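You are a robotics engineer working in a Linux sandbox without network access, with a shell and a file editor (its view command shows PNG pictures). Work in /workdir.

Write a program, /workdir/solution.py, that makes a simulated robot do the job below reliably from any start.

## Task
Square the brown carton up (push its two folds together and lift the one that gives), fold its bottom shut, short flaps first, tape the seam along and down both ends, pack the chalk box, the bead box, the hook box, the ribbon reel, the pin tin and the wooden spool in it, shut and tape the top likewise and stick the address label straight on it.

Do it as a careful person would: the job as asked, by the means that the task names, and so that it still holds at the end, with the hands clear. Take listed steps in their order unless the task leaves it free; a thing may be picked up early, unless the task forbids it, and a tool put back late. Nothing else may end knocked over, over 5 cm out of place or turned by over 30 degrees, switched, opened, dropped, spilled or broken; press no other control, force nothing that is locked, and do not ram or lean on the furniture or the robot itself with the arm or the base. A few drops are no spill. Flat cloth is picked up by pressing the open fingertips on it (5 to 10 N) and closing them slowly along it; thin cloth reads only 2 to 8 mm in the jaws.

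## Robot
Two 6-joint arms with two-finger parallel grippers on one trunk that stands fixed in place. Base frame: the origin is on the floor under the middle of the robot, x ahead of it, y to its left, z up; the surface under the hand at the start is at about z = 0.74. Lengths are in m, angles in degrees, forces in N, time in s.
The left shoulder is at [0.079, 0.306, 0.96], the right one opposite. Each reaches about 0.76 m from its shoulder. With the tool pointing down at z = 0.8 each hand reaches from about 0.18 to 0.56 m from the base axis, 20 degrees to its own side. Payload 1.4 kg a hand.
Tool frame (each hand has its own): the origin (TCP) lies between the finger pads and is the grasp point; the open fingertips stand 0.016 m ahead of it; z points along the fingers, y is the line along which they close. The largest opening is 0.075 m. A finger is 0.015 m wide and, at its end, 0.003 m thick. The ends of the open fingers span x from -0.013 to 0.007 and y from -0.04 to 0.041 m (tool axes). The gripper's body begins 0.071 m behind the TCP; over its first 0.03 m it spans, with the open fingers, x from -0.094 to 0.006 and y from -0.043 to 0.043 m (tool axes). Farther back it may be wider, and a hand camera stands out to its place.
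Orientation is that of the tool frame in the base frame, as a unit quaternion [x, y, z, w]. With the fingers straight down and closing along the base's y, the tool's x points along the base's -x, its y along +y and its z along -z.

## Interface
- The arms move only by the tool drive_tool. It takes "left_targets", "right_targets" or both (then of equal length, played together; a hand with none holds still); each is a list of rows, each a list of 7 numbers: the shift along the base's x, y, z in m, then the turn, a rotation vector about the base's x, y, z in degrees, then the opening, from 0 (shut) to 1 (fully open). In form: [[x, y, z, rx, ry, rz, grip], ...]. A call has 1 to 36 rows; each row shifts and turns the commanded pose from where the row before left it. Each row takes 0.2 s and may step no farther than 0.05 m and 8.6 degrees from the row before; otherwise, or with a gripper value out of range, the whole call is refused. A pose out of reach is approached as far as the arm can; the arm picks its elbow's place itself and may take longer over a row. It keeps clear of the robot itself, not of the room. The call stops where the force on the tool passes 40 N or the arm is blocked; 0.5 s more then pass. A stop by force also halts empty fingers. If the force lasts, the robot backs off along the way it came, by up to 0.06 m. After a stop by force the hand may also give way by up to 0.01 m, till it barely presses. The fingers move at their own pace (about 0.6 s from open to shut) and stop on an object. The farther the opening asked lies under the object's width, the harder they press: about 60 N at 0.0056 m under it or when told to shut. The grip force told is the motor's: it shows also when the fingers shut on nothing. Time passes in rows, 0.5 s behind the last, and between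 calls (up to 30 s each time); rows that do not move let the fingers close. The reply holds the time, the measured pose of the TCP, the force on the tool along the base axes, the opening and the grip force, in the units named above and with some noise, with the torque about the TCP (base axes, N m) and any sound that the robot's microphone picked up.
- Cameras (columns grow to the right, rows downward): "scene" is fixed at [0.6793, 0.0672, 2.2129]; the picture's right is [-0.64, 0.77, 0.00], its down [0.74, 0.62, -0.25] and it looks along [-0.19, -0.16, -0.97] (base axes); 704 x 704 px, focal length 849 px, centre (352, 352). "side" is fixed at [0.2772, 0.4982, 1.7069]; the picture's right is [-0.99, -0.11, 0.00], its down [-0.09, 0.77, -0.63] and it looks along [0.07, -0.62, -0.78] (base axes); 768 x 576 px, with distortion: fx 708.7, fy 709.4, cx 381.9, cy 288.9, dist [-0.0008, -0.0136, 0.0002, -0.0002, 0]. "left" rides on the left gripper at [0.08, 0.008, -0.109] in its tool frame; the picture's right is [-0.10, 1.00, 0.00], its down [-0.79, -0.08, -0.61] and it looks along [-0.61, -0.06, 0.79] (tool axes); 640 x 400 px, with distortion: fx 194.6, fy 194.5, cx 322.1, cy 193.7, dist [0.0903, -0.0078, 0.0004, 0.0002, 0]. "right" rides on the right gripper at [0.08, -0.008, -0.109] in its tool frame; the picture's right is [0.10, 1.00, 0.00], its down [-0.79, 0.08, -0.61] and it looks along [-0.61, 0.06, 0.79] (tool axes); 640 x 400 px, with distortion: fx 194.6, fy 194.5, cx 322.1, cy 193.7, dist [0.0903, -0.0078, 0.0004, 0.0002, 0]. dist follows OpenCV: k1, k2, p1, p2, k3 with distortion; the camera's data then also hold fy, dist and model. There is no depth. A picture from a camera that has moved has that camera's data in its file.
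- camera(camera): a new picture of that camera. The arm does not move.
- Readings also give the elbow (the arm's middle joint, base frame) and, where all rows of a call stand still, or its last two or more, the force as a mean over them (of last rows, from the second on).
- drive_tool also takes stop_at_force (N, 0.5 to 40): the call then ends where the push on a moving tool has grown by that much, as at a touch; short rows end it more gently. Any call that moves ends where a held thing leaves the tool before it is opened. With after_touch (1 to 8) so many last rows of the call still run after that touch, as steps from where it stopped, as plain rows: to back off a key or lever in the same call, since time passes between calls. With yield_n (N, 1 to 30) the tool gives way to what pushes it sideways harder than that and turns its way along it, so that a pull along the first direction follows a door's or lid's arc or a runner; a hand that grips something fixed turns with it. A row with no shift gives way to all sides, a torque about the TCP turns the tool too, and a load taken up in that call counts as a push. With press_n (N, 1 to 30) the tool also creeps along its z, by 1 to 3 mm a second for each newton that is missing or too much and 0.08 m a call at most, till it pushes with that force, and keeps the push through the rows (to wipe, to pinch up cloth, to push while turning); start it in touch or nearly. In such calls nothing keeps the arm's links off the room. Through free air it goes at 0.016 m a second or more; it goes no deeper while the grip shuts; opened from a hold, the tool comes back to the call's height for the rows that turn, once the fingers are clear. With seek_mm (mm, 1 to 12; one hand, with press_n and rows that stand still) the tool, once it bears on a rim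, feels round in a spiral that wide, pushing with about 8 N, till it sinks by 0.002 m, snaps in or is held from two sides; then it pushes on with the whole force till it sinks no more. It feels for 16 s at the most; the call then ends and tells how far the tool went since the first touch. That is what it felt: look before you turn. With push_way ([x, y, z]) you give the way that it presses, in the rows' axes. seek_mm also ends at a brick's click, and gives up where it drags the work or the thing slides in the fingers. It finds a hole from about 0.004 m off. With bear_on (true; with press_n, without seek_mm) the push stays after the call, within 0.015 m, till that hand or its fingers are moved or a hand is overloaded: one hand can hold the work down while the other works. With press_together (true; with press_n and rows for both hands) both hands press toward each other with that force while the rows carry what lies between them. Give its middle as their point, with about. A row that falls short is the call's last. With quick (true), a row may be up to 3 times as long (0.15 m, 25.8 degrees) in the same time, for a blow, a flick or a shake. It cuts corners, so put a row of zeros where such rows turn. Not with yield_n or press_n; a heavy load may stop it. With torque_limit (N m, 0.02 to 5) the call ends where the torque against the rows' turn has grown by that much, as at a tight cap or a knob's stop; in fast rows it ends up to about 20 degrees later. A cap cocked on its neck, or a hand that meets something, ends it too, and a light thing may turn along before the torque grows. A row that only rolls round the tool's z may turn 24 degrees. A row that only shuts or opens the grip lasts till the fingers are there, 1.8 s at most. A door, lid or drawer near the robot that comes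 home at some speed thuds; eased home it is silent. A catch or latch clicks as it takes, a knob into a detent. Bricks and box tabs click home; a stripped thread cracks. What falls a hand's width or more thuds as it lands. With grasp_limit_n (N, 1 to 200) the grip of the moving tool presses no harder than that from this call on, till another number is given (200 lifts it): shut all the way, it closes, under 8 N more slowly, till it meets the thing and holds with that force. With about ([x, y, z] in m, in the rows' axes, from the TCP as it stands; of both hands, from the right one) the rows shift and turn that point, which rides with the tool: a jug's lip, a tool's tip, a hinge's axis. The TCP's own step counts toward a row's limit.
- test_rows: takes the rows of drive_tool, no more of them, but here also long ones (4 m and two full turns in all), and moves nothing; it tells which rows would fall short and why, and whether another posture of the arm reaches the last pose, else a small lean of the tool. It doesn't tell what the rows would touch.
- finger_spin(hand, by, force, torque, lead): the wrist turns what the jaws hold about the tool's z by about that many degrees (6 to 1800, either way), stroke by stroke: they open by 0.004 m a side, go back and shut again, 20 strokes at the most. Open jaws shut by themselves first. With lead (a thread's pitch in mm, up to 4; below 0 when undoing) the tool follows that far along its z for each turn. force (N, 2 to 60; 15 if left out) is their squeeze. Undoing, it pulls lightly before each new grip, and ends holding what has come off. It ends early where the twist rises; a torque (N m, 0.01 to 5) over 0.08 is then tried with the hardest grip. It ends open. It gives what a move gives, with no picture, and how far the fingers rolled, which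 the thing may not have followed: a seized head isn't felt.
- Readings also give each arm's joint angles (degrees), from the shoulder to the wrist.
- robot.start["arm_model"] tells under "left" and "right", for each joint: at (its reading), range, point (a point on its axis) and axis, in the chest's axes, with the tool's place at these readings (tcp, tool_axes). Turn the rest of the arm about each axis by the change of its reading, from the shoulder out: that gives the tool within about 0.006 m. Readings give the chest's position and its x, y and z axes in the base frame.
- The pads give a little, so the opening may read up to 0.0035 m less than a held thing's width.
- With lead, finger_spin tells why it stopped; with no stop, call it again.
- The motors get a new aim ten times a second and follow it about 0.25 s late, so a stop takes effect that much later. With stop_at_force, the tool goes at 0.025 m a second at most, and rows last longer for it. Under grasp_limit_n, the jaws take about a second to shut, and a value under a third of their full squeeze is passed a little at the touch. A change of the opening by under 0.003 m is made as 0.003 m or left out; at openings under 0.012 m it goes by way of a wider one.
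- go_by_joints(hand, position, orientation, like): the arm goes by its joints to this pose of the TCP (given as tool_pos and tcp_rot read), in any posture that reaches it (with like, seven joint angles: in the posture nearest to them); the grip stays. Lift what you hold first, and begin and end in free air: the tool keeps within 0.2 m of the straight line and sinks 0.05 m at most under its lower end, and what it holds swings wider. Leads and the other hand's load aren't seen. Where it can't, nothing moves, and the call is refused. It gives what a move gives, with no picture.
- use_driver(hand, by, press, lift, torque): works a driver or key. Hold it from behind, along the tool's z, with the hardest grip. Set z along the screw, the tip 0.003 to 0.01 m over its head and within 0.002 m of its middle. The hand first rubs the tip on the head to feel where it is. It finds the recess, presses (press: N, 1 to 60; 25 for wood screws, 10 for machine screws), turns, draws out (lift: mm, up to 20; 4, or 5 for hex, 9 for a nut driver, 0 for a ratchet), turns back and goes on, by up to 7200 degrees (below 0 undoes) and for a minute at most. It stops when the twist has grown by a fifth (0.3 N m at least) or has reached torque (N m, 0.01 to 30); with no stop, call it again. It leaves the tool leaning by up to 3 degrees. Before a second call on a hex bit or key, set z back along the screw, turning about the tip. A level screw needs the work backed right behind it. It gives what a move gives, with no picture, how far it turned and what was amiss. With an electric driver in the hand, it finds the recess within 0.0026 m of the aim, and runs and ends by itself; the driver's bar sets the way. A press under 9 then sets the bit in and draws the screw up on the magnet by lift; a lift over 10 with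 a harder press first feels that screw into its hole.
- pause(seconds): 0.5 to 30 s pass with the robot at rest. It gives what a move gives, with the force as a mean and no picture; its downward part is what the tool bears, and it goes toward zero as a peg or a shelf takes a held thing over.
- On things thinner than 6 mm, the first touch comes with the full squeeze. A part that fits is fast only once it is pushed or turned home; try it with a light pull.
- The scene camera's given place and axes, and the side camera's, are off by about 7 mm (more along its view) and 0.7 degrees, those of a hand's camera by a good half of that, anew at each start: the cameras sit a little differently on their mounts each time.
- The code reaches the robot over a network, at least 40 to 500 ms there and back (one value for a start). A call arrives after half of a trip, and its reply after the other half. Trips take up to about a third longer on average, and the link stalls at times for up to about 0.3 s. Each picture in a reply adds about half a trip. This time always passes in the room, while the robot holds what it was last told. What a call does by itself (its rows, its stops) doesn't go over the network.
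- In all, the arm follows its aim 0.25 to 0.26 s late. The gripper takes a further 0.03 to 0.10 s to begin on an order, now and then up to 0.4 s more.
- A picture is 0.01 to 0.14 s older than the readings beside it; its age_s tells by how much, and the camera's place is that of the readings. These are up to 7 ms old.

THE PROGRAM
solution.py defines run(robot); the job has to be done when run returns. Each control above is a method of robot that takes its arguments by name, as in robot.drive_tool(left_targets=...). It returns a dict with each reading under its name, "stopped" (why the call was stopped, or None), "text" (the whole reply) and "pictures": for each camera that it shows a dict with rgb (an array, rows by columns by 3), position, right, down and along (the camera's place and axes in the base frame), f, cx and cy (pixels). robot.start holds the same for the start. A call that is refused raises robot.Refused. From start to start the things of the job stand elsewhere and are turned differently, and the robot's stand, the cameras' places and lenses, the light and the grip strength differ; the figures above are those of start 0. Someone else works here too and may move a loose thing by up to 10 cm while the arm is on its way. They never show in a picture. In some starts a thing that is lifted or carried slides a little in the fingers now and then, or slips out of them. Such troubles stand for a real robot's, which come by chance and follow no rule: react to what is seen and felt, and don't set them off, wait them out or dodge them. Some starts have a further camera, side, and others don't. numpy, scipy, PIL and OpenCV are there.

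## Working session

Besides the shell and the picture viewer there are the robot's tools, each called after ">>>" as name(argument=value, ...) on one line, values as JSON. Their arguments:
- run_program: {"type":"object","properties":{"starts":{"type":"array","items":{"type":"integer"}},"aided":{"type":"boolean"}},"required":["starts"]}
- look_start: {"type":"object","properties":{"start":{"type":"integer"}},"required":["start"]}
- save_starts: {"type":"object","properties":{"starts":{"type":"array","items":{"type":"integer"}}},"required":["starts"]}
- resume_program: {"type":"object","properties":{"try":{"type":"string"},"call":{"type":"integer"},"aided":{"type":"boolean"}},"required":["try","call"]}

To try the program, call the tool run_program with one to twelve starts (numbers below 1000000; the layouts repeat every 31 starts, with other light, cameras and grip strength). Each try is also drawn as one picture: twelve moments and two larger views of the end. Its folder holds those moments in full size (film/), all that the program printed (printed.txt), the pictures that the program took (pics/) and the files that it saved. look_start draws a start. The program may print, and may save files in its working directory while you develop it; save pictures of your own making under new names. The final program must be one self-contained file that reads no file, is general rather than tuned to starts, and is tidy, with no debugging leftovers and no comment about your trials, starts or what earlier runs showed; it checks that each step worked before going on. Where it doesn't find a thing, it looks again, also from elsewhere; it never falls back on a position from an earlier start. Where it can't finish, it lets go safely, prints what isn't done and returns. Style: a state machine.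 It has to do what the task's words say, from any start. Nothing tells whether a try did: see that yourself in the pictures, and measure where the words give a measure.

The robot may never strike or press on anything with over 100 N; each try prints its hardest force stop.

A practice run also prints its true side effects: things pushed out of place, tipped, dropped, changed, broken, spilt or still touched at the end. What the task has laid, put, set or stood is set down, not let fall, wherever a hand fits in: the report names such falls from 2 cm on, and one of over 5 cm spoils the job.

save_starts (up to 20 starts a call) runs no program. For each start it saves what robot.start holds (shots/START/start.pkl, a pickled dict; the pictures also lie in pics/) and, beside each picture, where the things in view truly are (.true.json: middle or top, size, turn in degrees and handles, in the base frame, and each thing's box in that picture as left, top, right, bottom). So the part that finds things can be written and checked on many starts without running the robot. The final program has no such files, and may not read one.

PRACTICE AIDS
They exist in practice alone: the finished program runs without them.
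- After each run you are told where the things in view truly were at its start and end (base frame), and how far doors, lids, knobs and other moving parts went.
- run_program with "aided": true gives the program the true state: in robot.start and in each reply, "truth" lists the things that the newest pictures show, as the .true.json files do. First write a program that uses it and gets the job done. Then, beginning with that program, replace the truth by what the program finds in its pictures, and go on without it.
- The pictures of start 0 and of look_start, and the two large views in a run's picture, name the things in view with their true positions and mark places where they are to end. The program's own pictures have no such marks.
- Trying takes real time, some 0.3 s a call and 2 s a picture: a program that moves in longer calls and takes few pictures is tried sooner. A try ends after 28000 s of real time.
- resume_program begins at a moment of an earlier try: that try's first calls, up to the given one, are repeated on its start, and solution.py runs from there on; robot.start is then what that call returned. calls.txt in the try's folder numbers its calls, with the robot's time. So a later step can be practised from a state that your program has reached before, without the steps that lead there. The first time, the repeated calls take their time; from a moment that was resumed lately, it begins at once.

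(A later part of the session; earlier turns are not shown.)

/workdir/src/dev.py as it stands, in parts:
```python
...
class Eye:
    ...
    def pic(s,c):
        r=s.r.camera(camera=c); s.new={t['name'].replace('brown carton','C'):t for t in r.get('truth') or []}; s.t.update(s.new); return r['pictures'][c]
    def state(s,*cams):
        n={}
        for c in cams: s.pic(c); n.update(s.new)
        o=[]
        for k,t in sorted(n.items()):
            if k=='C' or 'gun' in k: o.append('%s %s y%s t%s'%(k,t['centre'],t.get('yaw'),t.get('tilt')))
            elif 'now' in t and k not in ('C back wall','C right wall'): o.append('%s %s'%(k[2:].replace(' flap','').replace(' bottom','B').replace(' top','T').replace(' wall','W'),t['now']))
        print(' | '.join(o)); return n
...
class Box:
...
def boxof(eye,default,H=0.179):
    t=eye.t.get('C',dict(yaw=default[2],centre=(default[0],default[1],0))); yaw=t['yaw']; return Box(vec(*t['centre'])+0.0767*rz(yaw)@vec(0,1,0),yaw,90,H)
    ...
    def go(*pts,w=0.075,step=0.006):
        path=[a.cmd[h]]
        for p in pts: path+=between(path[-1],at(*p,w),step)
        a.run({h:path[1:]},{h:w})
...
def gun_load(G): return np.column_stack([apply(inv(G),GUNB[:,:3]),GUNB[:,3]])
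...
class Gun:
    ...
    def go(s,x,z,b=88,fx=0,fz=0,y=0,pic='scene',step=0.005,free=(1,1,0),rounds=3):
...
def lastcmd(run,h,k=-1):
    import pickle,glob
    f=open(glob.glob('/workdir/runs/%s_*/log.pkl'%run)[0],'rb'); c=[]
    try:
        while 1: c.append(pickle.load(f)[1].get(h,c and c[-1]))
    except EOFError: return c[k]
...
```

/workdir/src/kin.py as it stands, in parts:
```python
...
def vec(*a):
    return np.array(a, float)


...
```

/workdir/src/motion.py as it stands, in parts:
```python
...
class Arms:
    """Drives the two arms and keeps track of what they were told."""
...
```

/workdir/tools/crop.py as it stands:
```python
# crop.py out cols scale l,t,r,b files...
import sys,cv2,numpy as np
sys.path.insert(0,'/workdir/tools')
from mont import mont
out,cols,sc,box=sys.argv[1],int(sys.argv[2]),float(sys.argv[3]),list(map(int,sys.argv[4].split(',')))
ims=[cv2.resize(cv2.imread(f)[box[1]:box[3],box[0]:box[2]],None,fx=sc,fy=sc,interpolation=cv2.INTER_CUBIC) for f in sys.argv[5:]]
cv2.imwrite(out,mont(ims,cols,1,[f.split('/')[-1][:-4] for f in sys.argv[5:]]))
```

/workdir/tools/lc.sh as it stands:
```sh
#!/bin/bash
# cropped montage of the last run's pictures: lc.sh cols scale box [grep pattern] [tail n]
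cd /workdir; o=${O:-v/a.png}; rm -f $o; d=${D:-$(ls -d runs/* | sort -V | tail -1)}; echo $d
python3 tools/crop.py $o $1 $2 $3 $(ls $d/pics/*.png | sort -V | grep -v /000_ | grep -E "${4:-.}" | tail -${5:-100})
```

View /workdir/v/a.png

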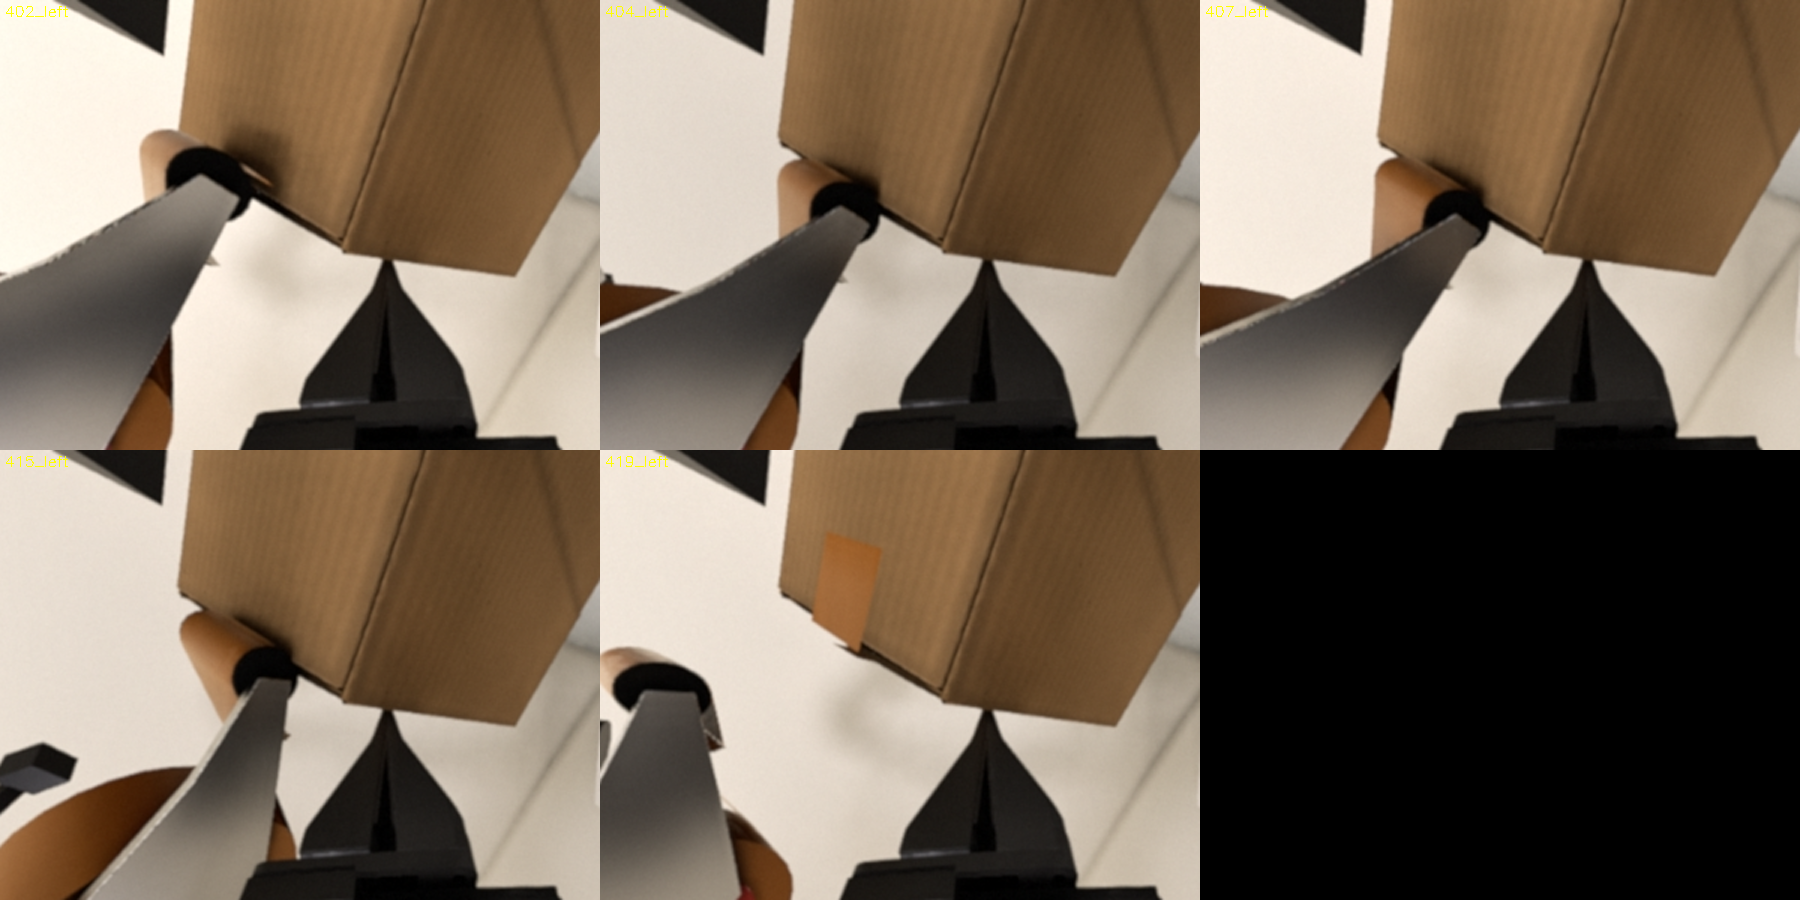

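```bash
cd /workdir; tail -22 runs/064_start16/calls.txt | head -6; python3 - <<'E'
import pickle,numpy as np
f=open('/workdir/runs/064_start16/log.pkl','rb');i=0
try:
    while 1:
        r,c=pickle.load(f)
        if 8<i<25: print(i,r['time_s'],{h:np.round(T[:3,3],3).tolist() for h,T in c.items()})
        i+=1
except EOFError: pass
E
```

```text
343 592.0 s drive_tool
344 593.4 s drive_tool
345 594.8 s drive_tool
346 597.0 s drive_tool
347 597.2 s camera
348 599.1 s drive_tool
9 569.6 {'left': [0.489, -0.062, 0.969]}
10 571.4 {'left': [0.447, -0.09, 0.969]}
11 572.4 {'left': [0.447, -0.09, 0.97]}
12 573.6 {'left': [0.447, -0.09, 0.936]}
13 575.6 {'left': [0.441, -0.076, 0.895]}
14 581.0 {'right': [0.383, -0.129, 1.168]}
15 582.1 {'right': [0.383, -0.124, 1.168]}
16 585.3 {'right': [0.373, -0.126, 1.114]}
17 589.3 {'right': [0.32, -0.069, 1.105]}
18 592.0 {'right': [0.287, -0.032, 1.099]}
19 593.4 {'right': [0.28, -0.025, 1.099]}
20 594.8 {'right': [0.273, -0.018, 1.099]}
21 597.0 {'right': [0.26, -0.006, 1.069]}
22 599.1 {'right': [0.271, -0.024, 1.071]}
23 601.5 {'right': [0.27, -0.023, 1.044]}
24 603.4 {'right': [0.27, -0.023, 1.019]}
```

```bash
cd /workdir; cat > solution.py <<'E'
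import sys; sys.path.insert(0,'/workdir/src')
from dev import *
def run(robot):
    a=Arms(robot); eye=Eye(robot); D=(0.403,-0.254,-45); h='right'; a.opening[h]=0; l='left'; a.opening[l]=0
    B=boxof(eye,D); g=Gun(a,B,eye); a.cmd[h]=lastcmd('064',h,21); a.load[h]=gun_load(g.G); a.cmd[l]=lastcmd('064',l,13)
    g.off=vec(-0.003,-0.008,0)
    P=dict(pic=None,y=0.003,rounds=1,free=(0,0,0))
    g.go(-0.15,-0.022,40,0,-1,**P); g.go(-0.137,-0.024,40,1,-1,**P); eye.pic('left')
    g.go(-0.137,-0.04,40,1.5,-1,**P)
    g.go(-0.137,-0.06,40,1.5,-1,**P); eye.state('left')
    for b in (45,50,55,60,65):
        g.go(-0.137,-0.06,b,1.5,-1,**P)
        if 'snap' in a.last['text']: break
    eye.pic('left'); g.go(-0.16,-0.055,b,0,0,**P); g.go(-0.17,0.04,65,0,0,**P); eye.state('scene','left','side')
E
python3 tools/dry.py 064 12
```

```text
DRY ok 11 calls 20 s
```

>>> resume_program(try="064_start16", call=347, aided=true)

```text
start 16: the program ran to its end; ended at 619 s after 15 calls; force stops 0; side effects: np carton back bottom is still touched; np gun is still touched; picture: runs/065_start16/film.png
truly, at the start (base frame, m): brown carton middle [0.431, -0.122, 0.742], turned -86.0 degrees; chalk box middle [0.266, 0.022, 0.752], turned -166.0 degrees; brown carton inside top [0.387, -0.125, 0.818], turned -86.0 degrees; bead box middle [0.279, 0.111, 0.757], turned 15.0 degrees; hook box middle [0.496, 0.079, 0.75], turned 34.0 degrees; ribbon reel middle [0.31, 0.235, 0.754], turned 18.0 degrees; pin tin middle [0.382, 0.17, 0.753], turned -86.0 degrees; wooden spool middle [0.418, 0.228, 0.76], turned -174.0 degrees; address label middle [0.594, 0.14, 0.815], turned -86.0 degrees; brown carton left bottom flap middle [0.344, -0.093, 0.748], turned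 to 0.0 degrees (shut 90.0, open 0.0); brown carton front bottom flap middle [0.343, -0.128, 0.742], turned to 0.0 degrees (shut 90.0, open 0.0); spool rod middle [0.377, 0.305, 0.794], turned -86.0 degrees; brown carton left wall middle [0.429, -0.087, 0.748], turned to 2.0 degrees (shut 90.0, open 0.0); brown carton back bottom flap middle [0.353, -0.278, 0.751], turned to 0.0 degrees (shut 90.0, open 0.0); cone holder middle [0.284, 0.294, 0.757], turned -86.0 degrees; spool rod middle [0.418, 0.308, 0.794], turned -86.0 degrees
truly, at the end (base frame, m): brown carton middle [0.403, -0.254, 0.866], turned -45.0 degrees; chalk box middle [0.266, 0.022, 0.752], turned -166.0 degrees; brown carton inside top [0.457, -0.2, 0.911], turned -45.0 degrees; bead box middle [0.279, 0.111, 0.757], turned 15.0 degrees; hook box middle [0.496, 0.079, 0.75], turned 34.0 degrees; ribbon reel middle [0.31, 0.235, 0.754], turned 18.0 degrees; pin tin middle [0.382, 0.17, 0.753], turned -86.0 degrees; wooden spool middle [0.418, 0.228, 0.76], turned -174.0 degrees; address label middle [0.594, 0.14, 0.815], turned -86.0 degrees; red tape gun middle [0.335, -0.076, 1.107], turned -42.0 degrees; brown carton left bottom flap middle [0.405, -0.147, 0.913], turned to 89.8 degrees (shut 90.0, open 0.0); brown carton back bottom flap middle [0.484, -0.172, 0.919], turned to 87.8 degrees (shut 90.0, open 0.0); brown carton back wall middle [0.511, -0.145, 0.866], turned to 89.6 degrees (shut 90.0, open 0.0); brown carton left wall middle [0.378, -0.12, 0.866], turned to 90.4 degrees (shut 90.0, open 0.0); brown carton front bottom flap middle [0.43, -0.227, 0.917], turned to 90.1 degrees (shut 90.0, open 0.0); brown carton right bottom flap middle [0.509, -0.252, 0.912], turned to 91.4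 degrees (shut 90.0, open 0.0)
truly, parts that move: brown carton left bottom flap turns from 90 (shut) to 0 (open) degrees: 0 at the start, 0 to 89.9 on the way, 89.8 at the end; brown carton front bottom flap turns from 90 (shut) to 0 (open) degrees: 0 at the start, 0 to 90.2 on the way, 90.1 at the end; brown carton left wall turns from 90 (shut) to 0 (open) degrees: 2 at the start, 2 to 90.4 on the way, 90.4 at the end; brown carton back bottom flap turns from 90 (shut) to 0 (open) degrees: 0 at the start, 0 to 87.8 on the way, 87.8 at the end; brown carton left top flap turns from 90 (shut) to 0 (open) degrees: 0 at the start, 0 to 0 on the way, 0 at the end; brown carton back wall turns from 90 (shut) to 0 (open) degrees: 89.6 at the start, 89.6 to 89.6 on the way, 89.6 at the end; brown carton back top flap turns from 90 (shut) to 0 (open) degrees: 1.4 at the start, 0.9 to 1.4 on the way, 0.9 at the end; brown carton right bottom flap turns from 90 (shut) to 0 (open) degrees: 91.4 at the start, 91.4 to 91.4 on the way, 91.4 at the end
(-0.15, -0.022, 40, 0, -1) roller [-0.149  0.004 -0.015] b 40 off [-0.003 -0.008  0.   ] [ 0.9  0.1 -3.5] []
(-0.137, -0.024, 40, 1, -1) roller [-0.142  0.008 -0.021] b 41 off [-0.003 -0.008  0.   ] [-3.5  0.6 -3.9] []
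(-0.137, -0.04, 40, 1.5, -1) roller [-0.142  0.008 -0.035] b 41 off [-0.003 -0.008  0.   ] [-1.9 -0.1 -3.1] []
(-0.137, -0.06, 40, 1.5, -1) roller [-0.142  0.009 -0.054] b 41 off [-0.003 -0.008  0.   ] [-3.2 -1.1 -3.3] []
C [0.403, -0.254, 0.866] y-45.0 t90 | backB 87.8 | frontB 90.1 | leftB 89.8 | leftW 90.4 | rightB 91.4 | red tape gun [0.317, -0.046, 0.988] y-39.0 t88
(-0.137, -0.06, 45, 1.5, -1) roller [-0.142  0.009 -0.054] b 46 off [-0.003 -0.008  0.   ] [-3.8  1.6 -4. ] []
(-0.137, -0.06, 50, 1.5, -1) roller [-0.142  0.01  -0.054] b 50 off [-0.003 -0.008  0.   ] [-4.2  0.4 -4. ] ['heard: snap']
(-0.16, -0.055, 50, 0, 0) roller [-0.154  0.005 -0.046] b 49 off [-0.003 -0.008  0.   ] [-0.9  2.2 -4.3] []
(-0.17, 0.04, 65, 0, 0) roller [-0.163  0.005  0.05 ] b 64 off [-0.003 -0.008  0.   ] [ 0.4  0.6 -4.6] []
C [0.403, -0.254, 0.866] y-45.0 t90 | backB 87.8 | frontB 90.1 | leftB 89.8 | leftW 90.4 | rightB 91.4 | red tape gun [0.335, -0.076, 1.107] y-42.0 t89
```

```bash
cd /workdir; tools/lc.sh 4 1.2 60,0,460,300 left
```

```text
runs/065_start16
```

View /workdir/v/a.png

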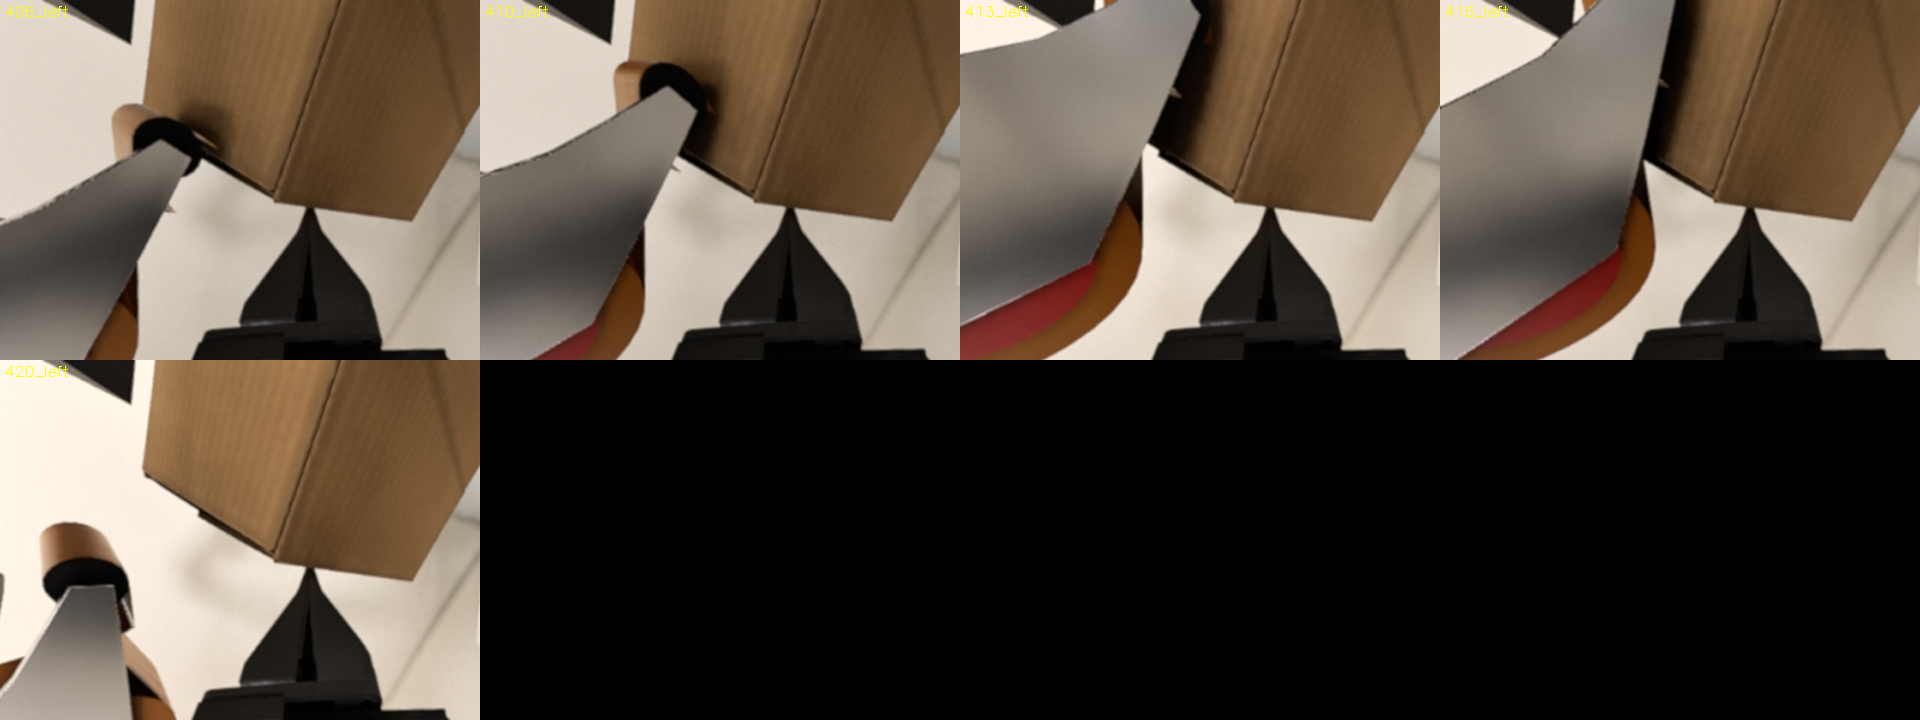

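```bash
cd /workdir; cat > solution.py <<'E'
import sys; sys.path.insert(0,'/workdir/src')
from dev import *
def run(robot):
    a=Arms(robot); eye=Eye(robot); D=(0.403,-0.254,-45); h='right'; a.opening[h]=0; l='left'; a.opening[l]=0
    B=boxof(eye,D); g=Gun(a,B,eye); a.cmd[h]=lastcmd('064',h,21); a.load[h]=gun_load(g.G); a.cmd[l]=lastcmd('064',l,13)
    g.off=vec(-0.003,-0.008,0)
    P=dict(pic=None,y=0.003,rounds=1,free=(0,0,0))
    g.go(-0.15,-0.022,38,0,-1,**P)
    for i,fx in enumerate((1.5,2.2,3,4,5)):
        g.go(-0.137,-0.022-0.004*i,38,fx,-1,**P)
        if 'rip' in a.last['text']: break
    fx+=0.5
    g.go(-0.137,-0.045,38,fx,-1,**P)
    g.go(-0.137,-0.06,38,fx,-1,**P); eye.state('left')
    for b in (45,50,55,60,65):
        g.go(-0.137,-0.06,b,1.5,-1,**P)
        if 'snap' in a.last['text']: break
    g.go(-0.16,-0.055,b,0,0,**P); g.go(-0.17,0.04,65,0,0,**P); eye.state('scene','left','side')
E
python3 tools/dry.py 064 12
```

```text
DRY ok 15 calls 24 s
```

>>> resume_program(try="064_start16", call=347, aided=true)

```text
start 16: the program ran to its end; ended at 618 s after 13 calls; force stops 0; side effects: np carton back bottom is still touched; np gun is still touched; picture: runs/066_start16/film.png
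truly, at the start (base frame, m): brown carton middle [0.431, -0.122, 0.742], turned -86.0 degrees; chalk box middle [0.266, 0.022, 0.752], turned -166.0 degrees; brown carton inside top [0.387, -0.125, 0.818], turned -86.0 degrees; bead box middle [0.279, 0.111, 0.757], turned 15.0 degrees; hook box middle [0.496, 0.079, 0.75], turned 34.0 degrees; ribbon reel middle [0.31, 0.235, 0.754], turned 18.0 degrees; pin tin middle [0.382, 0.17, 0.753], turned -86.0 degrees; wooden spool middle [0.418, 0.228, 0.76], turned -174.0 degrees; address label middle [0.594, 0.14, 0.815], turned -86.0 degrees; brown carton left bottom flap middle [0.344, -0.093, 0.748], turned to 0.0 degrees (shut 90.0, open 0.0); brown carton front bottom flap middle [0.343, -0.128, 0.742], turned to 0.0 degrees (shut 90.0, open 0.0); spool rod middle [0.377, 0.305, 0.794], turned -86.0 degrees; brown carton left wall middle [0.429, -0.087, 0.748], turned to 2.0 degrees (shut 90.0, open 0.0); brown carton back bottom flap middle [0.353, -0.278, 0.751], turned to 0.0 degrees (shut 90.0, open 0.0); cone holder middle [0.284, 0.294, 0.757], turned -86.0 degrees; spool rod middle [0.418, 0.308, 0.794], turned -86.0 degrees
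truly, at the end (base frame, m): brown carton middle [0.403, -0.254, 0.866], turned -45.0 degrees; chalk box middle [0.266, 0.022, 0.752], turned -166.0 degrees; brown carton inside top [0.457, -0.2, 0.911], turned -45.0 degrees; bead box middle [0.279, 0.111, 0.757], turned 15.0 degrees; hook box middle [0.496, 0.079, 0.75], turned 34.0 degrees; ribbon reel middle [0.31, 0.235, 0.754], turned 18.0 degrees; pin tin middle [0.382, 0.17, 0.753], turned -86.0 degrees; wooden spool middle [0.418, 0.228, 0.76], turned -174.0 degrees; address label middle [0.594, 0.14, 0.815], turned -86.0 degrees; red tape gun middle [0.335, -0.076, 1.107], turned -42.0 degrees; brown carton left bottom flap middle [0.405, -0.147, 0.913], turned to 89.8 degrees (shut 90.0, open 0.0); brown carton back bottom flap middle [0.484, -0.172, 0.919], turned to 87.8 degrees (shut 90.0, open 0.0); brown carton back wall middle [0.511, -0.145, 0.866], turned to 89.6 degrees (shut 90.0, open 0.0); brown carton left wall middle [0.378, -0.12, 0.866], turned to 90.4 degrees (shut 90.0, open 0.0); brown carton front bottom flap middle [0.43, -0.227, 0.917], turned to 90.1 degrees (shut 90.0, open 0.0); brown carton right bottom flap middle [0.509, -0.252, 0.912], turned to 91.4 degrees (shut 90.0, open 0.0)
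truly, parts that move: brown carton left bottom flap turns from 90 (shut) to 0 (open) degrees: 0 at the start, 0 to 89.9 on the way, 89.8 at the end; brown carton front bottom flap turns from 90 (shut) to 0 (open) degrees: 0 at the start, 0 to 90.2 on the way, 90.1 at the end; brown carton left wall turns from 90 (shut) to 0 (open) degrees: 2 at the start, 2 to 90.4 on the way, 90.4 at the end; brown carton back bottom flap turns from 90 (shut) to 0 (open) degrees: 0 at the start, 0 to 87.8 on the way, 87.8 at the end; brown carton back wall turns from 90 (shut) to 0 (open) degrees: 89.6 at the start, 89.6 to 89.6 on the way, 89.6 at the end; brown carton right bottom flap turns from 90 (shut) to 0 (open) degrees: 91.4 at the start, 91.4 to 91.4 on the way, 91.4 at the end
(-0.15, -0.022, 38, 0, -1) roller [-0.149  0.005 -0.015] b 38 off [-0.003 -0.008  0.   ] [ 1.  -0.3 -3.2] []
(-0.137, -0.022, 38, 1.5, -1) roller [-0.142  0.008 -0.017] b 39 off [-0.003 -0.008  0.   ] [-4.4  1.4 -3.9] []
(-0.137, -0.045, 38, 2.0, -1) roller [-0.142  0.009 -0.039] b 39 off [-0.003 -0.008  0.   ] [-3.6 -0.6 -2.7] []
(-0.137, -0.06, 38, 2.0, -1) roller [-0.142  0.01  -0.054] b 39 off [-0.003 -0.008  0.   ] [-3.7  0.  -2. ] []
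C [0.403, -0.254, 0.866] y-45.0 t90 | backB 87.8 | frontB 90.1 | leftB 89.8 | leftW 90.4 | rightB 91.4 | red tape gun [0.314, -0.042, 0.986] y-39.0 t88
(-0.137, -0.06, 45, 1.5, -1) roller [-0.142  0.009 -0.054] b 45 off [-0.003 -0.008  0.   ] [-3.9 -0.9 -4.7] []
(-0.137, -0.06, 50, 1.5, -1) roller [-0.142  0.01  -0.053] b 50 off [-0.003 -0.008  0.   ] [-4.4  0.3 -4.6] ['heard: snap']
(-0.16, -0.055, 50, 0, 0) roller [-0.155  0.005 -0.046] b 49 off [-0.003 -0.008  0.   ] [ 2.1 -1.5 -5.2] []
(-0.17, 0.04, 65, 0, 0) roller [-0.163  0.005  0.051] b 64 off [-0.003 -0.008  0.   ] [ 1.3 -1.4 -6. ] []
C [0.403, -0.254, 0.866] y-45.0 t90 | backB 87.8 | frontB 90.1 | leftB 89.8 | leftW 90.4 | rightB 91.4 | red tape gun [0.335, -0.076, 1.107] y-42.0 t89
```

```bash
cd /workdir; tools/lc.sh 4 1.5 60,0,460,300 left 1
```

```text
runs/066_start16
```

View /workdir/v/a.png

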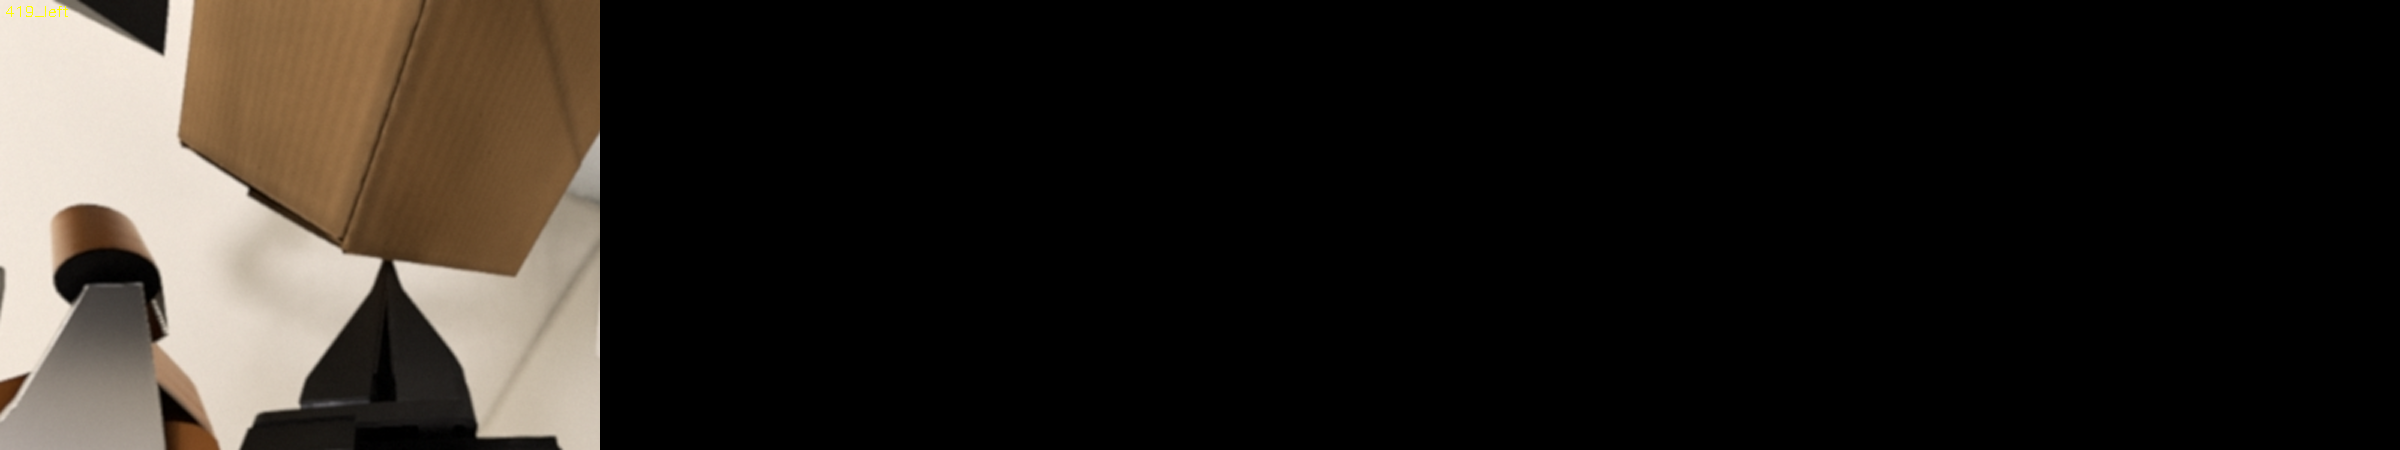

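```bash
cd /workdir; sed -i "s/if 'rip' in a.last\['text'\]/if 'rip' in str(heard(a))/; s/(1.5,2.2,3,4,5)/(2.2,3,3.7,4.5,5.5)/" solution.py
```

```text
(no output)
```

>>> resume_program(try="064_start16", call=347, aided=true)

```text
start 16: the program ran to its end; ended at 618 s after 13 calls; force stops 0; side effects: np carton back bottom is still touched; np gun is still touched; picture: runs/067_start16/film.png
truly, at the start (base frame, m): brown carton middle [0.431, -0.122, 0.742], turned -86.0 degrees; chalk box middle [0.266, 0.022, 0.752], turned -166.0 degrees; brown carton inside top [0.387, -0.125, 0.818], turned -86.0 degrees; bead box middle [0.279, 0.111, 0.757], turned 15.0 degrees; hook box middle [0.496, 0.079, 0.75], turned 34.0 degrees; ribbon reel middle [0.31, 0.235, 0.754], turned 18.0 degrees; pin tin middle [0.382, 0.17, 0.753], turned -86.0 degrees; wooden spool middle [0.418, 0.228, 0.76], turned -174.0 degrees; address label middle [0.594, 0.14, 0.815], turned -86.0 degrees; brown carton left bottom flap middle [0.344, -0.093, 0.748], turned to 0.0 degrees (shut 90.0, open 0.0); brown carton front bottom flap middle [0.343, -0.128, 0.742], turned to 0.0 degrees (shut 90.0, open 0.0); spool rod middle [0.377, 0.305, 0.794], turned -86.0 degrees; brown carton left wall middle [0.429, -0.087, 0.748], turned to 2.0 degrees (shut 90.0, open 0.0); brown carton back bottom flap middle [0.353, -0.278, 0.751], turned to 0.0 degrees (shut 90.0, open 0.0); cone holder middle [0.284, 0.294, 0.757], turned -86.0 degrees; spool rod middle [0.418, 0.308, 0.794], turned -86.0 degrees
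truly, at the end (base frame, m): brown carton middle [0.403, -0.254, 0.866], turned -45.0 degrees; chalk box middle [0.266, 0.022, 0.752], turned -166.0 degrees; brown carton inside top [0.457, -0.2, 0.911], turned -45.0 degrees; bead box middle [0.279, 0.111, 0.757], turned 15.0 degrees; hook box middle [0.496, 0.079, 0.75], turned 34.0 degrees; ribbon reel middle [0.31, 0.235, 0.754], turned 18.0 degrees; pin tin middle [0.382, 0.17, 0.753], turned -86.0 degrees; wooden spool middle [0.418, 0.228, 0.76], turned -174.0 degrees; address label middle [0.594, 0.14, 0.815], turned -86.0 degrees; red tape gun middle [0.335, -0.076, 1.108], turned -42.0 degrees; brown carton left bottom flap middle [0.405, -0.147, 0.913], turned to 89.8 degrees (shut 90.0, open 0.0); brown carton back bottom flap middle [0.484, -0.172, 0.919], turned to 87.8 degrees (shut 90.0, open 0.0); brown carton back wall middle [0.511, -0.145, 0.866], turned to 89.6 degrees (shut 90.0, open 0.0); brown carton left wall middle [0.378, -0.12, 0.866], turned to 90.4 degrees (shut 90.0, open 0.0); brown carton front bottom flap middle [0.43, -0.227, 0.917], turned to 90.1 degrees (shut 90.0, open 0.0); brown carton right bottom flap middle [0.509, -0.252, 0.912], turned to 91.4 degrees (shut 90.0, open 0.0)
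truly, parts that move: brown carton left bottom flap turns from 90 (shut) to 0 (open) degrees: 0 at the start, 0 to 89.9 on the way, 89.8 at the end; brown carton front bottom flap turns from 90 (shut) to 0 (open) degrees: 0 at the start, 0 to 90.2 on the way, 90.1 at the end; brown carton left wall turns from 90 (shut) to 0 (open) degrees: 2 at the start, 2 to 90.4 on the way, 90.4 at the end; brown carton back bottom flap turns from 90 (shut) to 0 (open) degrees: 0 at the start, 0 to 87.8 on the way, 87.8 at the end; brown carton back wall turns from 90 (shut) to 0 (open) degrees: 89.6 at the start, 89.6 to 89.6 on the way, 89.6 at the end; brown carton right bottom flap turns from 90 (shut) to 0 (open) degrees: 91.4 at the start, 91.4 to 91.4 on the way, 91.4 at the end
(-0.15, -0.022, 38, 0, -1) roller [-0.149  0.005 -0.015] b 38 off [-0.003 -0.008  0.   ] [ 1.  -0.3 -3.3] []
(-0.137, -0.022, 38, 2.2, -1) roller [-0.141  0.009 -0.017] b 39 off [-0.003 -0.008  0.   ] [-4.1  0.6 -5.7] ['heard: snap, rip']
(-0.137, -0.045, 38, 2.7, -1) roller [-0.142  0.01  -0.039] b 39 off [-0.003 -0.008  0.   ] [-3.8  0.4 -2.7] []
(-0.137, -0.06, 38, 2.7, -1) roller [-0.141  0.01  -0.053] b 39 off [-0.003 -0.008  0.   ] [-4.  -0.2 -2. ] []
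C [0.403, -0.254, 0.866] y-45.0 t90 | backB 87.8 | frontB 90.1 | leftB 89.8 | leftW 90.4 | rightB 91.4 | red tape gun [0.314, -0.041, 0.987] y-39.0 t88
(-0.137, -0.06, 45, 1.5, -1) roller [-0.142  0.01  -0.053] b 45 off [-0.003 -0.008  0.   ] [-4.3 -0.2 -4.8] []
(-0.137, -0.06, 50, 1.5, -1) roller [-0.142  0.01  -0.053] b 50 off [-0.003 -0.008  0.   ] [-3.7  0.8 -5. ] ['heard: snap']
(-0.16, -0.055, 50, 0, 0) roller [-0.155  0.005 -0.046] b 49 off [-0.003 -0.008  0.   ] [ 1.9 -1.3 -5. ] []
(-0.17, 0.04, 65, 0, 0) roller [-0.163  0.004  0.051] b 64 off [-0.003 -0.008  0.   ] [ 0.8 -1.2 -5.6] []
C [0.403, -0.254, 0.866] y-45.0 t90 | backB 87.8 | frontB 90.1 | leftB 89.8 | leftW 90.4 | rightB 91.4 | red tape gun [0.335, -0.076, 1.108] y-42.0 t89
```

```bash
cd /workdir; tools/lc.sh 1 1.5 60,0,460,300 left 1
```

```text
runs/067_start16
```

View /workdir/v/a.png

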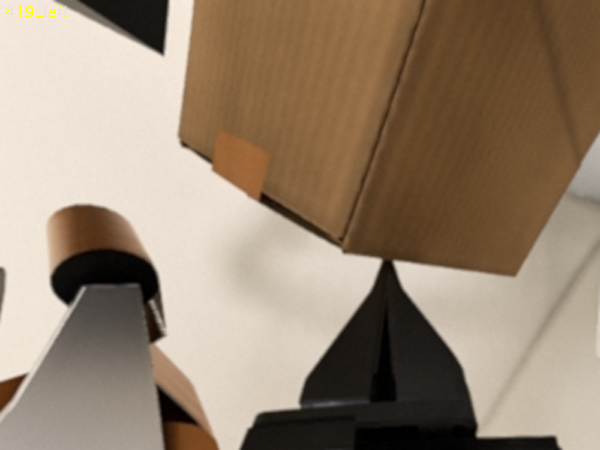

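```bash
cd /workdir; cut -c1-200 runs/055_start16/printed.txt; cut -c1-150 runs/056_start16/printed.txt;  cut -c1-150 runs/057_start16/printed.txt; sed -n 3,20p runs/055_start16/solution.py; ls runs/05[5-8]*/pics/*.png runs/067*/pics/*.png | tr '\n' ' ' | sed 's#runs/##g; s#_start16/pics##g'
```

```text
 r [ 0.576 -0.32   1.059] err [ 1 -1 -7] F [2.2, -0.6, -4.0] w 0.0218
C [0.412, -0.208, 0.866] y-57.0 t90 | backB 87.7 | frontB 90.3 | leftB 90.0 | rightB 91.5 | red tape gun [0.588, -0.333, 1.001] y118.0 t90
(0.125, -0.05) r [ 0.56  -0.296  1.062] err [ 2 -2 -4] F [3.0, -1.3, -3.4] w 0.0218
["right joints allow a turn about the tool's z of: [140.0, -90.0]"]
C [0.412, -0.208, 0.866] y-57.0 t90 | backB 87.7 | frontB 90.3 | leftB 90.0 | rightB 91.5 | red tape gun [0.573, -0.312, 1.003] y-33.0 t90
(0.1, -0.05) r [ 0.553 -0.284  1.066] err [  8 -11   0] F [2.6, -2.9, -3.7] w 0.0218
["right joints allow a turn about the tool's z of: [140.0, -90.0]"]
C [0.412, -0.208, 0.866] y-57.0 t90 | backB 87.7 | frontB 90.3 | leftB 90.0 | rightB 91.5 | red tape gun [0.567, -0.304, 1.008] y-51.0 t90
(0.085, -0.05) r [ 0.548 -0.276  1.068] err [ 11 -15   2] F [5.0, -3.1, -3.5] w 0.0218
["right joints allow a turn about the tool's z of: [140.0, -100.0]"]
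C [0.412, -0.208, 0.866] y-57.0 t90 | backB 87.7 | frontB 90.3 | leftB 90.0 | rightB 91.5 | red tape gun [0.564, -0.298, 1.011] y-51.0 t91
(0.085, -0.015) r [ 0.548 -0.275  1.104] err [ 12 -15   3] F [0.0, -1.9, -5.1] w 0.0218
["right joints allow a turn about the tool's z of: [140.0, -100.0]", 'heard: rip']
C [0.412, -0.208, 0.866] y-57.0 t90 | backB 87.7 | frontB 90.3 | leftB 90.0 | rightB 91.5 | red tape gun [0.564, -0.297, 1.047] y-50.0 t91
(0.1, 0.015) r [ 0.55  -0.279  1.132] err [ 6 -6  1] F [-1.5, 0.6, -5.2] w 0.0218
["right joints allow a turn about the tool's z of: [140.0, -90.0]"]
C [0.412, -0.208, 0.866] y-57.0 t90 | backB 87.7 | frontB 90.3 | leftB 90.0 | rightB 91.5 | red tape gun [0.564, -0.296, 1.074] y-39.0 t91
(0.085, 0.005) r [ 0.548 -0.272  1.127] err [ 12 -11   6] F [3.7, -2.3, 0.4] w 0.0218
["right joints allow a turn about the tool's z of: [140.0, -100.0]", 'heard: rip']
C [0.412, -0.208, 0.866] y-57.0 t90 | backB 87.7 | frontB 90.3 | leftB 90.0 | rightB 91.5 | red tape gun [0.564, -0.293, 1.07] y-39.0 t92
(0.07, -0.005) r [ 0.546 -0.26   1.128] err [ 18 -12  17] F [2.9, -3.4, 1.7] w 0.0218
["right joints allow a turn about the tool's z of: [140.0, -100.0]"]
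C [0.412, -0.208, 0.866] y-57.0 t90 | backB 87.7 | frontB 90.3 | leftB 90.0 | rightB 91.5 | red tape gun [0.565, -0.283, 1.072] y-32.0 t94
C [0.412, -0.208, 0.866] y-57.0 t90 | backB 87.7 | frontB 90.3 | leftB 90.0 | rightB 91.5 | red tape gun [0.565, -0.283, 1.072] y-32.0 t94
(0.115, 0.022, 88, -2, 0) roller [0.105 0.008 0.029] b 89 [-1.9 -1.4 -6.7] []
(0.1, 0.018, 88, -2, -4) roller [0.087 0.006 0.021] b 90 [ 0.6 -0.2 -0.9] ['heard: rip']
(0.06, 0.018, 88, -2, -4) roller [0.049 0.007 0.022] b 90 [1.4 1.6 2.1] ['heard: rip']
C [0.408, -0.204, 0.866] y-57.0 t90 | backB 87.8 | frontB 90.3 | leftB 90.0 | leftW 90.4 | rightB 91.5 | red tape gun [0.536, -0.248, 1.073] y100.0 t9
C [0.408, -0.204, 0.866] y-57.0 t90 | backB 87.8 | frontB 90.3 | leftB 90.0 | leftT 0.0 | leftW 90.4 | rightB 91.5 | red tape gun [0.536, -0.248, 1.07
(0.0, 0.018, 80, -2, -4) roller [-0.008  0.011  0.025] b 81 [0.3 0.4 2. ] ['heard: rip, rip']
(-0.06, 0.018, 70, -2, -4) roller [-0.069  0.014  0.025] b 71 [ 0.1 -0.7 -3.1] ['heard: rip, rip, rip']
C [0.408, -0.204, 0.866] y-57.0 t90 | backB 87.8 | frontB 90.3 | leftB 90.0 | leftT 0.0 | leftW 90.4 | rightB 91.5 | red tape gun [0.453, -0.112, 1.08
33.275935816248285
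(-0.1, 0.02, 55, 0, -3) roller [-0.096  0.002  0.022] b 55 [-0.3  0.2 -3.6] ['heard: rip']
(-0.115, 0.018, 50, 0, -2) roller [-0.103 -0.002  0.024] b 48 [ 1.9 -1.  -4.3] []
(-0.127, 0.008, 50, 0, -0.5) roller [-0.105 -0.002  0.023] b 47 [ 1.1 -0.8 -2.7] []
C [0.408, -0.204, 0.866] y-57.0 t90 | backB 87.8 | backT 2.1 | leftB 90.0 | leftT 0.0 | leftW 90.4 | red tape gun [0.391, -0.031, 1.072] y-55.0 t87
(-0.128, -0.015, 50, 0, 0) roller [-0.098  0.004  0.016] b 45 [ 0.4 -0.3  1.9] ['heard: rip']
(-0.124, -0.035, 50, 0, 0) roller [-0.083  0.009  0.013] b 42 [-1.  -2.8  8.3] ['heard: rip']
(-0.12, -0.055, 50, 0, 0) roller [-0.07   0.013  0.008] b 39 [-2.  -1.8 11.4] ['heard: rip']
C [0.409, -0.204, 0.866] y-57.0 t90 | backB 87.8 | backT 3.0 | leftB 89.9 | leftT 0.0 | leftW 90.4 | red tape gun [0.405, -0.04, 1.054] y-54.0 t90
(-0.135, -0.055, 70, 0, 0) roller [-0.07   0.041  0.014] b 58 [ 1.  -1.8 12.1] []
(-0.16, -0.055, 70, 0, 0) roller [-0.093  0.041  0.013] b 57 [ 2.4 -2.  12.3] ['heard: rip']
(-0.2, -0.03, 70, 0, 0) roller [-0.134  0.019  0.015] b 59 [ 5.6 -2.1  4.2] ['heard: rip']
C [0.407, -0.205, 0.866] y-57.0 t90 | backB 87.9 | backT 1.2 | leftB 89.9 | leftT 0.0 | leftW 90.4 | red tape gun [0.396, -0.035, 1.077] y-62.0 t88
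def run(robot):
    a=Arms(robot); eye=Eye(robot); D=(0.412,-0.208,-57); h='right'; a.opening[h]=0
    B=boxof(eye,D); top=B.c+UP*B.H; s=-B.e
    def W(x,z,b=88): return gun_pose(top+x*B.e+z*UP,s,b)@gun_grasp(25,1,0.04)
    a.line(h,W(0.155,-0.05),0.01); a.settle(h,W(0.155,-0.05)); brief(a,h); eye.state('scene')
    off=a.cmd[h]@inv(W(0.155,-0.05))
    for x,z in ((0.125,-0.05),(0.10,-0.05),(0.085,-0.05),(0.085,-0.015),(0.1,0.015),(0.085,0.005),(0.07,-0.005)):
        a.line(h,off@W(x,z),0.004); brief(a,h,(x,z)); print([t for t in a.last['text'].split('\n') if not t.startswith(('left_','right_','time','chest'))]); eye.state('scene')
    eye.state('left')
055/307_scene.png 055/309_scene.png 055/311_scene.png 055/313_scene.png 055/315_scene.png 055/317_scene.png 055/319_scene.png 055/321_scene.png 055/322_left.png 056/326_scene.png 056/328_scene.png 056/330_scene.png 056/332_scene.png 056/334_scene.png 056/336_scene.png 056/338_scene.png 056/339_left.png 057/343_left.png 057/345_left.png 057/347_left.png 057/348_scene.png 057/350_left.png 057/352_left.png 057/354_left.png 057/355_scene.png 057/357_left.png 057/359_left.png 057/361_left.png 057/362_scene.png 058/348_left.png 058/351_left.png 058/352_scene.png 058/355_left.png 058/358_left.png 058/360_left.png 058/361_scene.png 058/363_left.png 058/364_scene.png 058/367_left.png 058/369_left.png 058/371_left.png 058/372_scene.png 067/407_left.png 067/413_left.png 067/418_scene.png 067/419_left.png 067/420_side.png 
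```

```bash
cd /workdir; grep roller runs/064_start16/printed.txt | head -6 | cut -c1-140; cat > solution.py <<'E'
import sys; sys.path.insert(0,'/workdir/src')
from dev import *
def run(robot):
    a=Arms(robot); eye=Eye(robot); D=(0.403,-0.254,-45); h='right'; a.opening[h]=0; l='left'; a.opening[l]=0
    B=boxof(eye,D); g=Gun(a,B,eye); a.cmd[h]=lastcmd('064',h,22); a.load[h]=gun_load(g.G); a.cmd[l]=lastcmd('064',l,13)
    g.off=vec(-0.003,-0.008,0)
    P=dict(pic=None,y=-0.002,rounds=1,free=(0,0,0))
    g.go(-0.15,-0.003,38,0,-1,**P); g.go(-0.15,-0.018,38,0,-1,**P); g.go(-0.14,-0.018,38,1,-1,**P); g.go(-0.14,-0.018,38,5.5,-1,**P)
    for z in (-0.026,-0.034,-0.042,-0.05,-0.058,-0.066,-0.074): g.go(-0.14,z,38,5.5,-1,**P)
    for b in (45,50,55,60,65):
        g.go(-0.137,-0.074,b,1.5,-1,**P)
        if 'snap' in a.last['text']: break
    g.go(-0.16,-0.055,b,0,0,**P); g.go(-0.17,0.04,65,0,0,**P); eye.state('scene','left','side')
E
python3 tools/dry.py 064 11
```

```text
(-0.19, 0.06, 70, 0, 0) roller [-0.184  0.003  0.07 ] b 69 off [-0.004 -0.012  0.   ] [ 0.9 -0.8 -6.2] []
(0.02, 0.06, 70, 0, 0) roller [ 0.023 -0.002  0.068] b 69 off [-0.006 -0.009  0.   ] [-1.1 -0.9 -4.2] []
(-0.04, 0.05, 60, 0, 0) roller [-0.038 -0.     0.055] b 60 off [-0.003 -0.008  0.   ] [-0.3 -1.8 -5. ] []
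(-0.04, 0.022, 60, 0, -6) roller [-0.04  -0.     0.025] b 60 off [-0.003 -0.008  0.   ] [-0.7 -1.   2.6] ['heard: rip']
(-0.09, 0.022, 52, -1, -6) roller [-0.091  0.     0.023] b 52 off [-0.003 -0.008  0.   ] [ 0.8 -0.4 -0.4] ['heard: rip, rip, rip']
(-0.12, 0.02, 45, -1, -4) roller [-0.126  0.004  0.02 ] b 46 off [-0.003 -0.008  0.   ] [ 0.1 -0.2 -2.7] []DRY ok 18 calls 28 s
```

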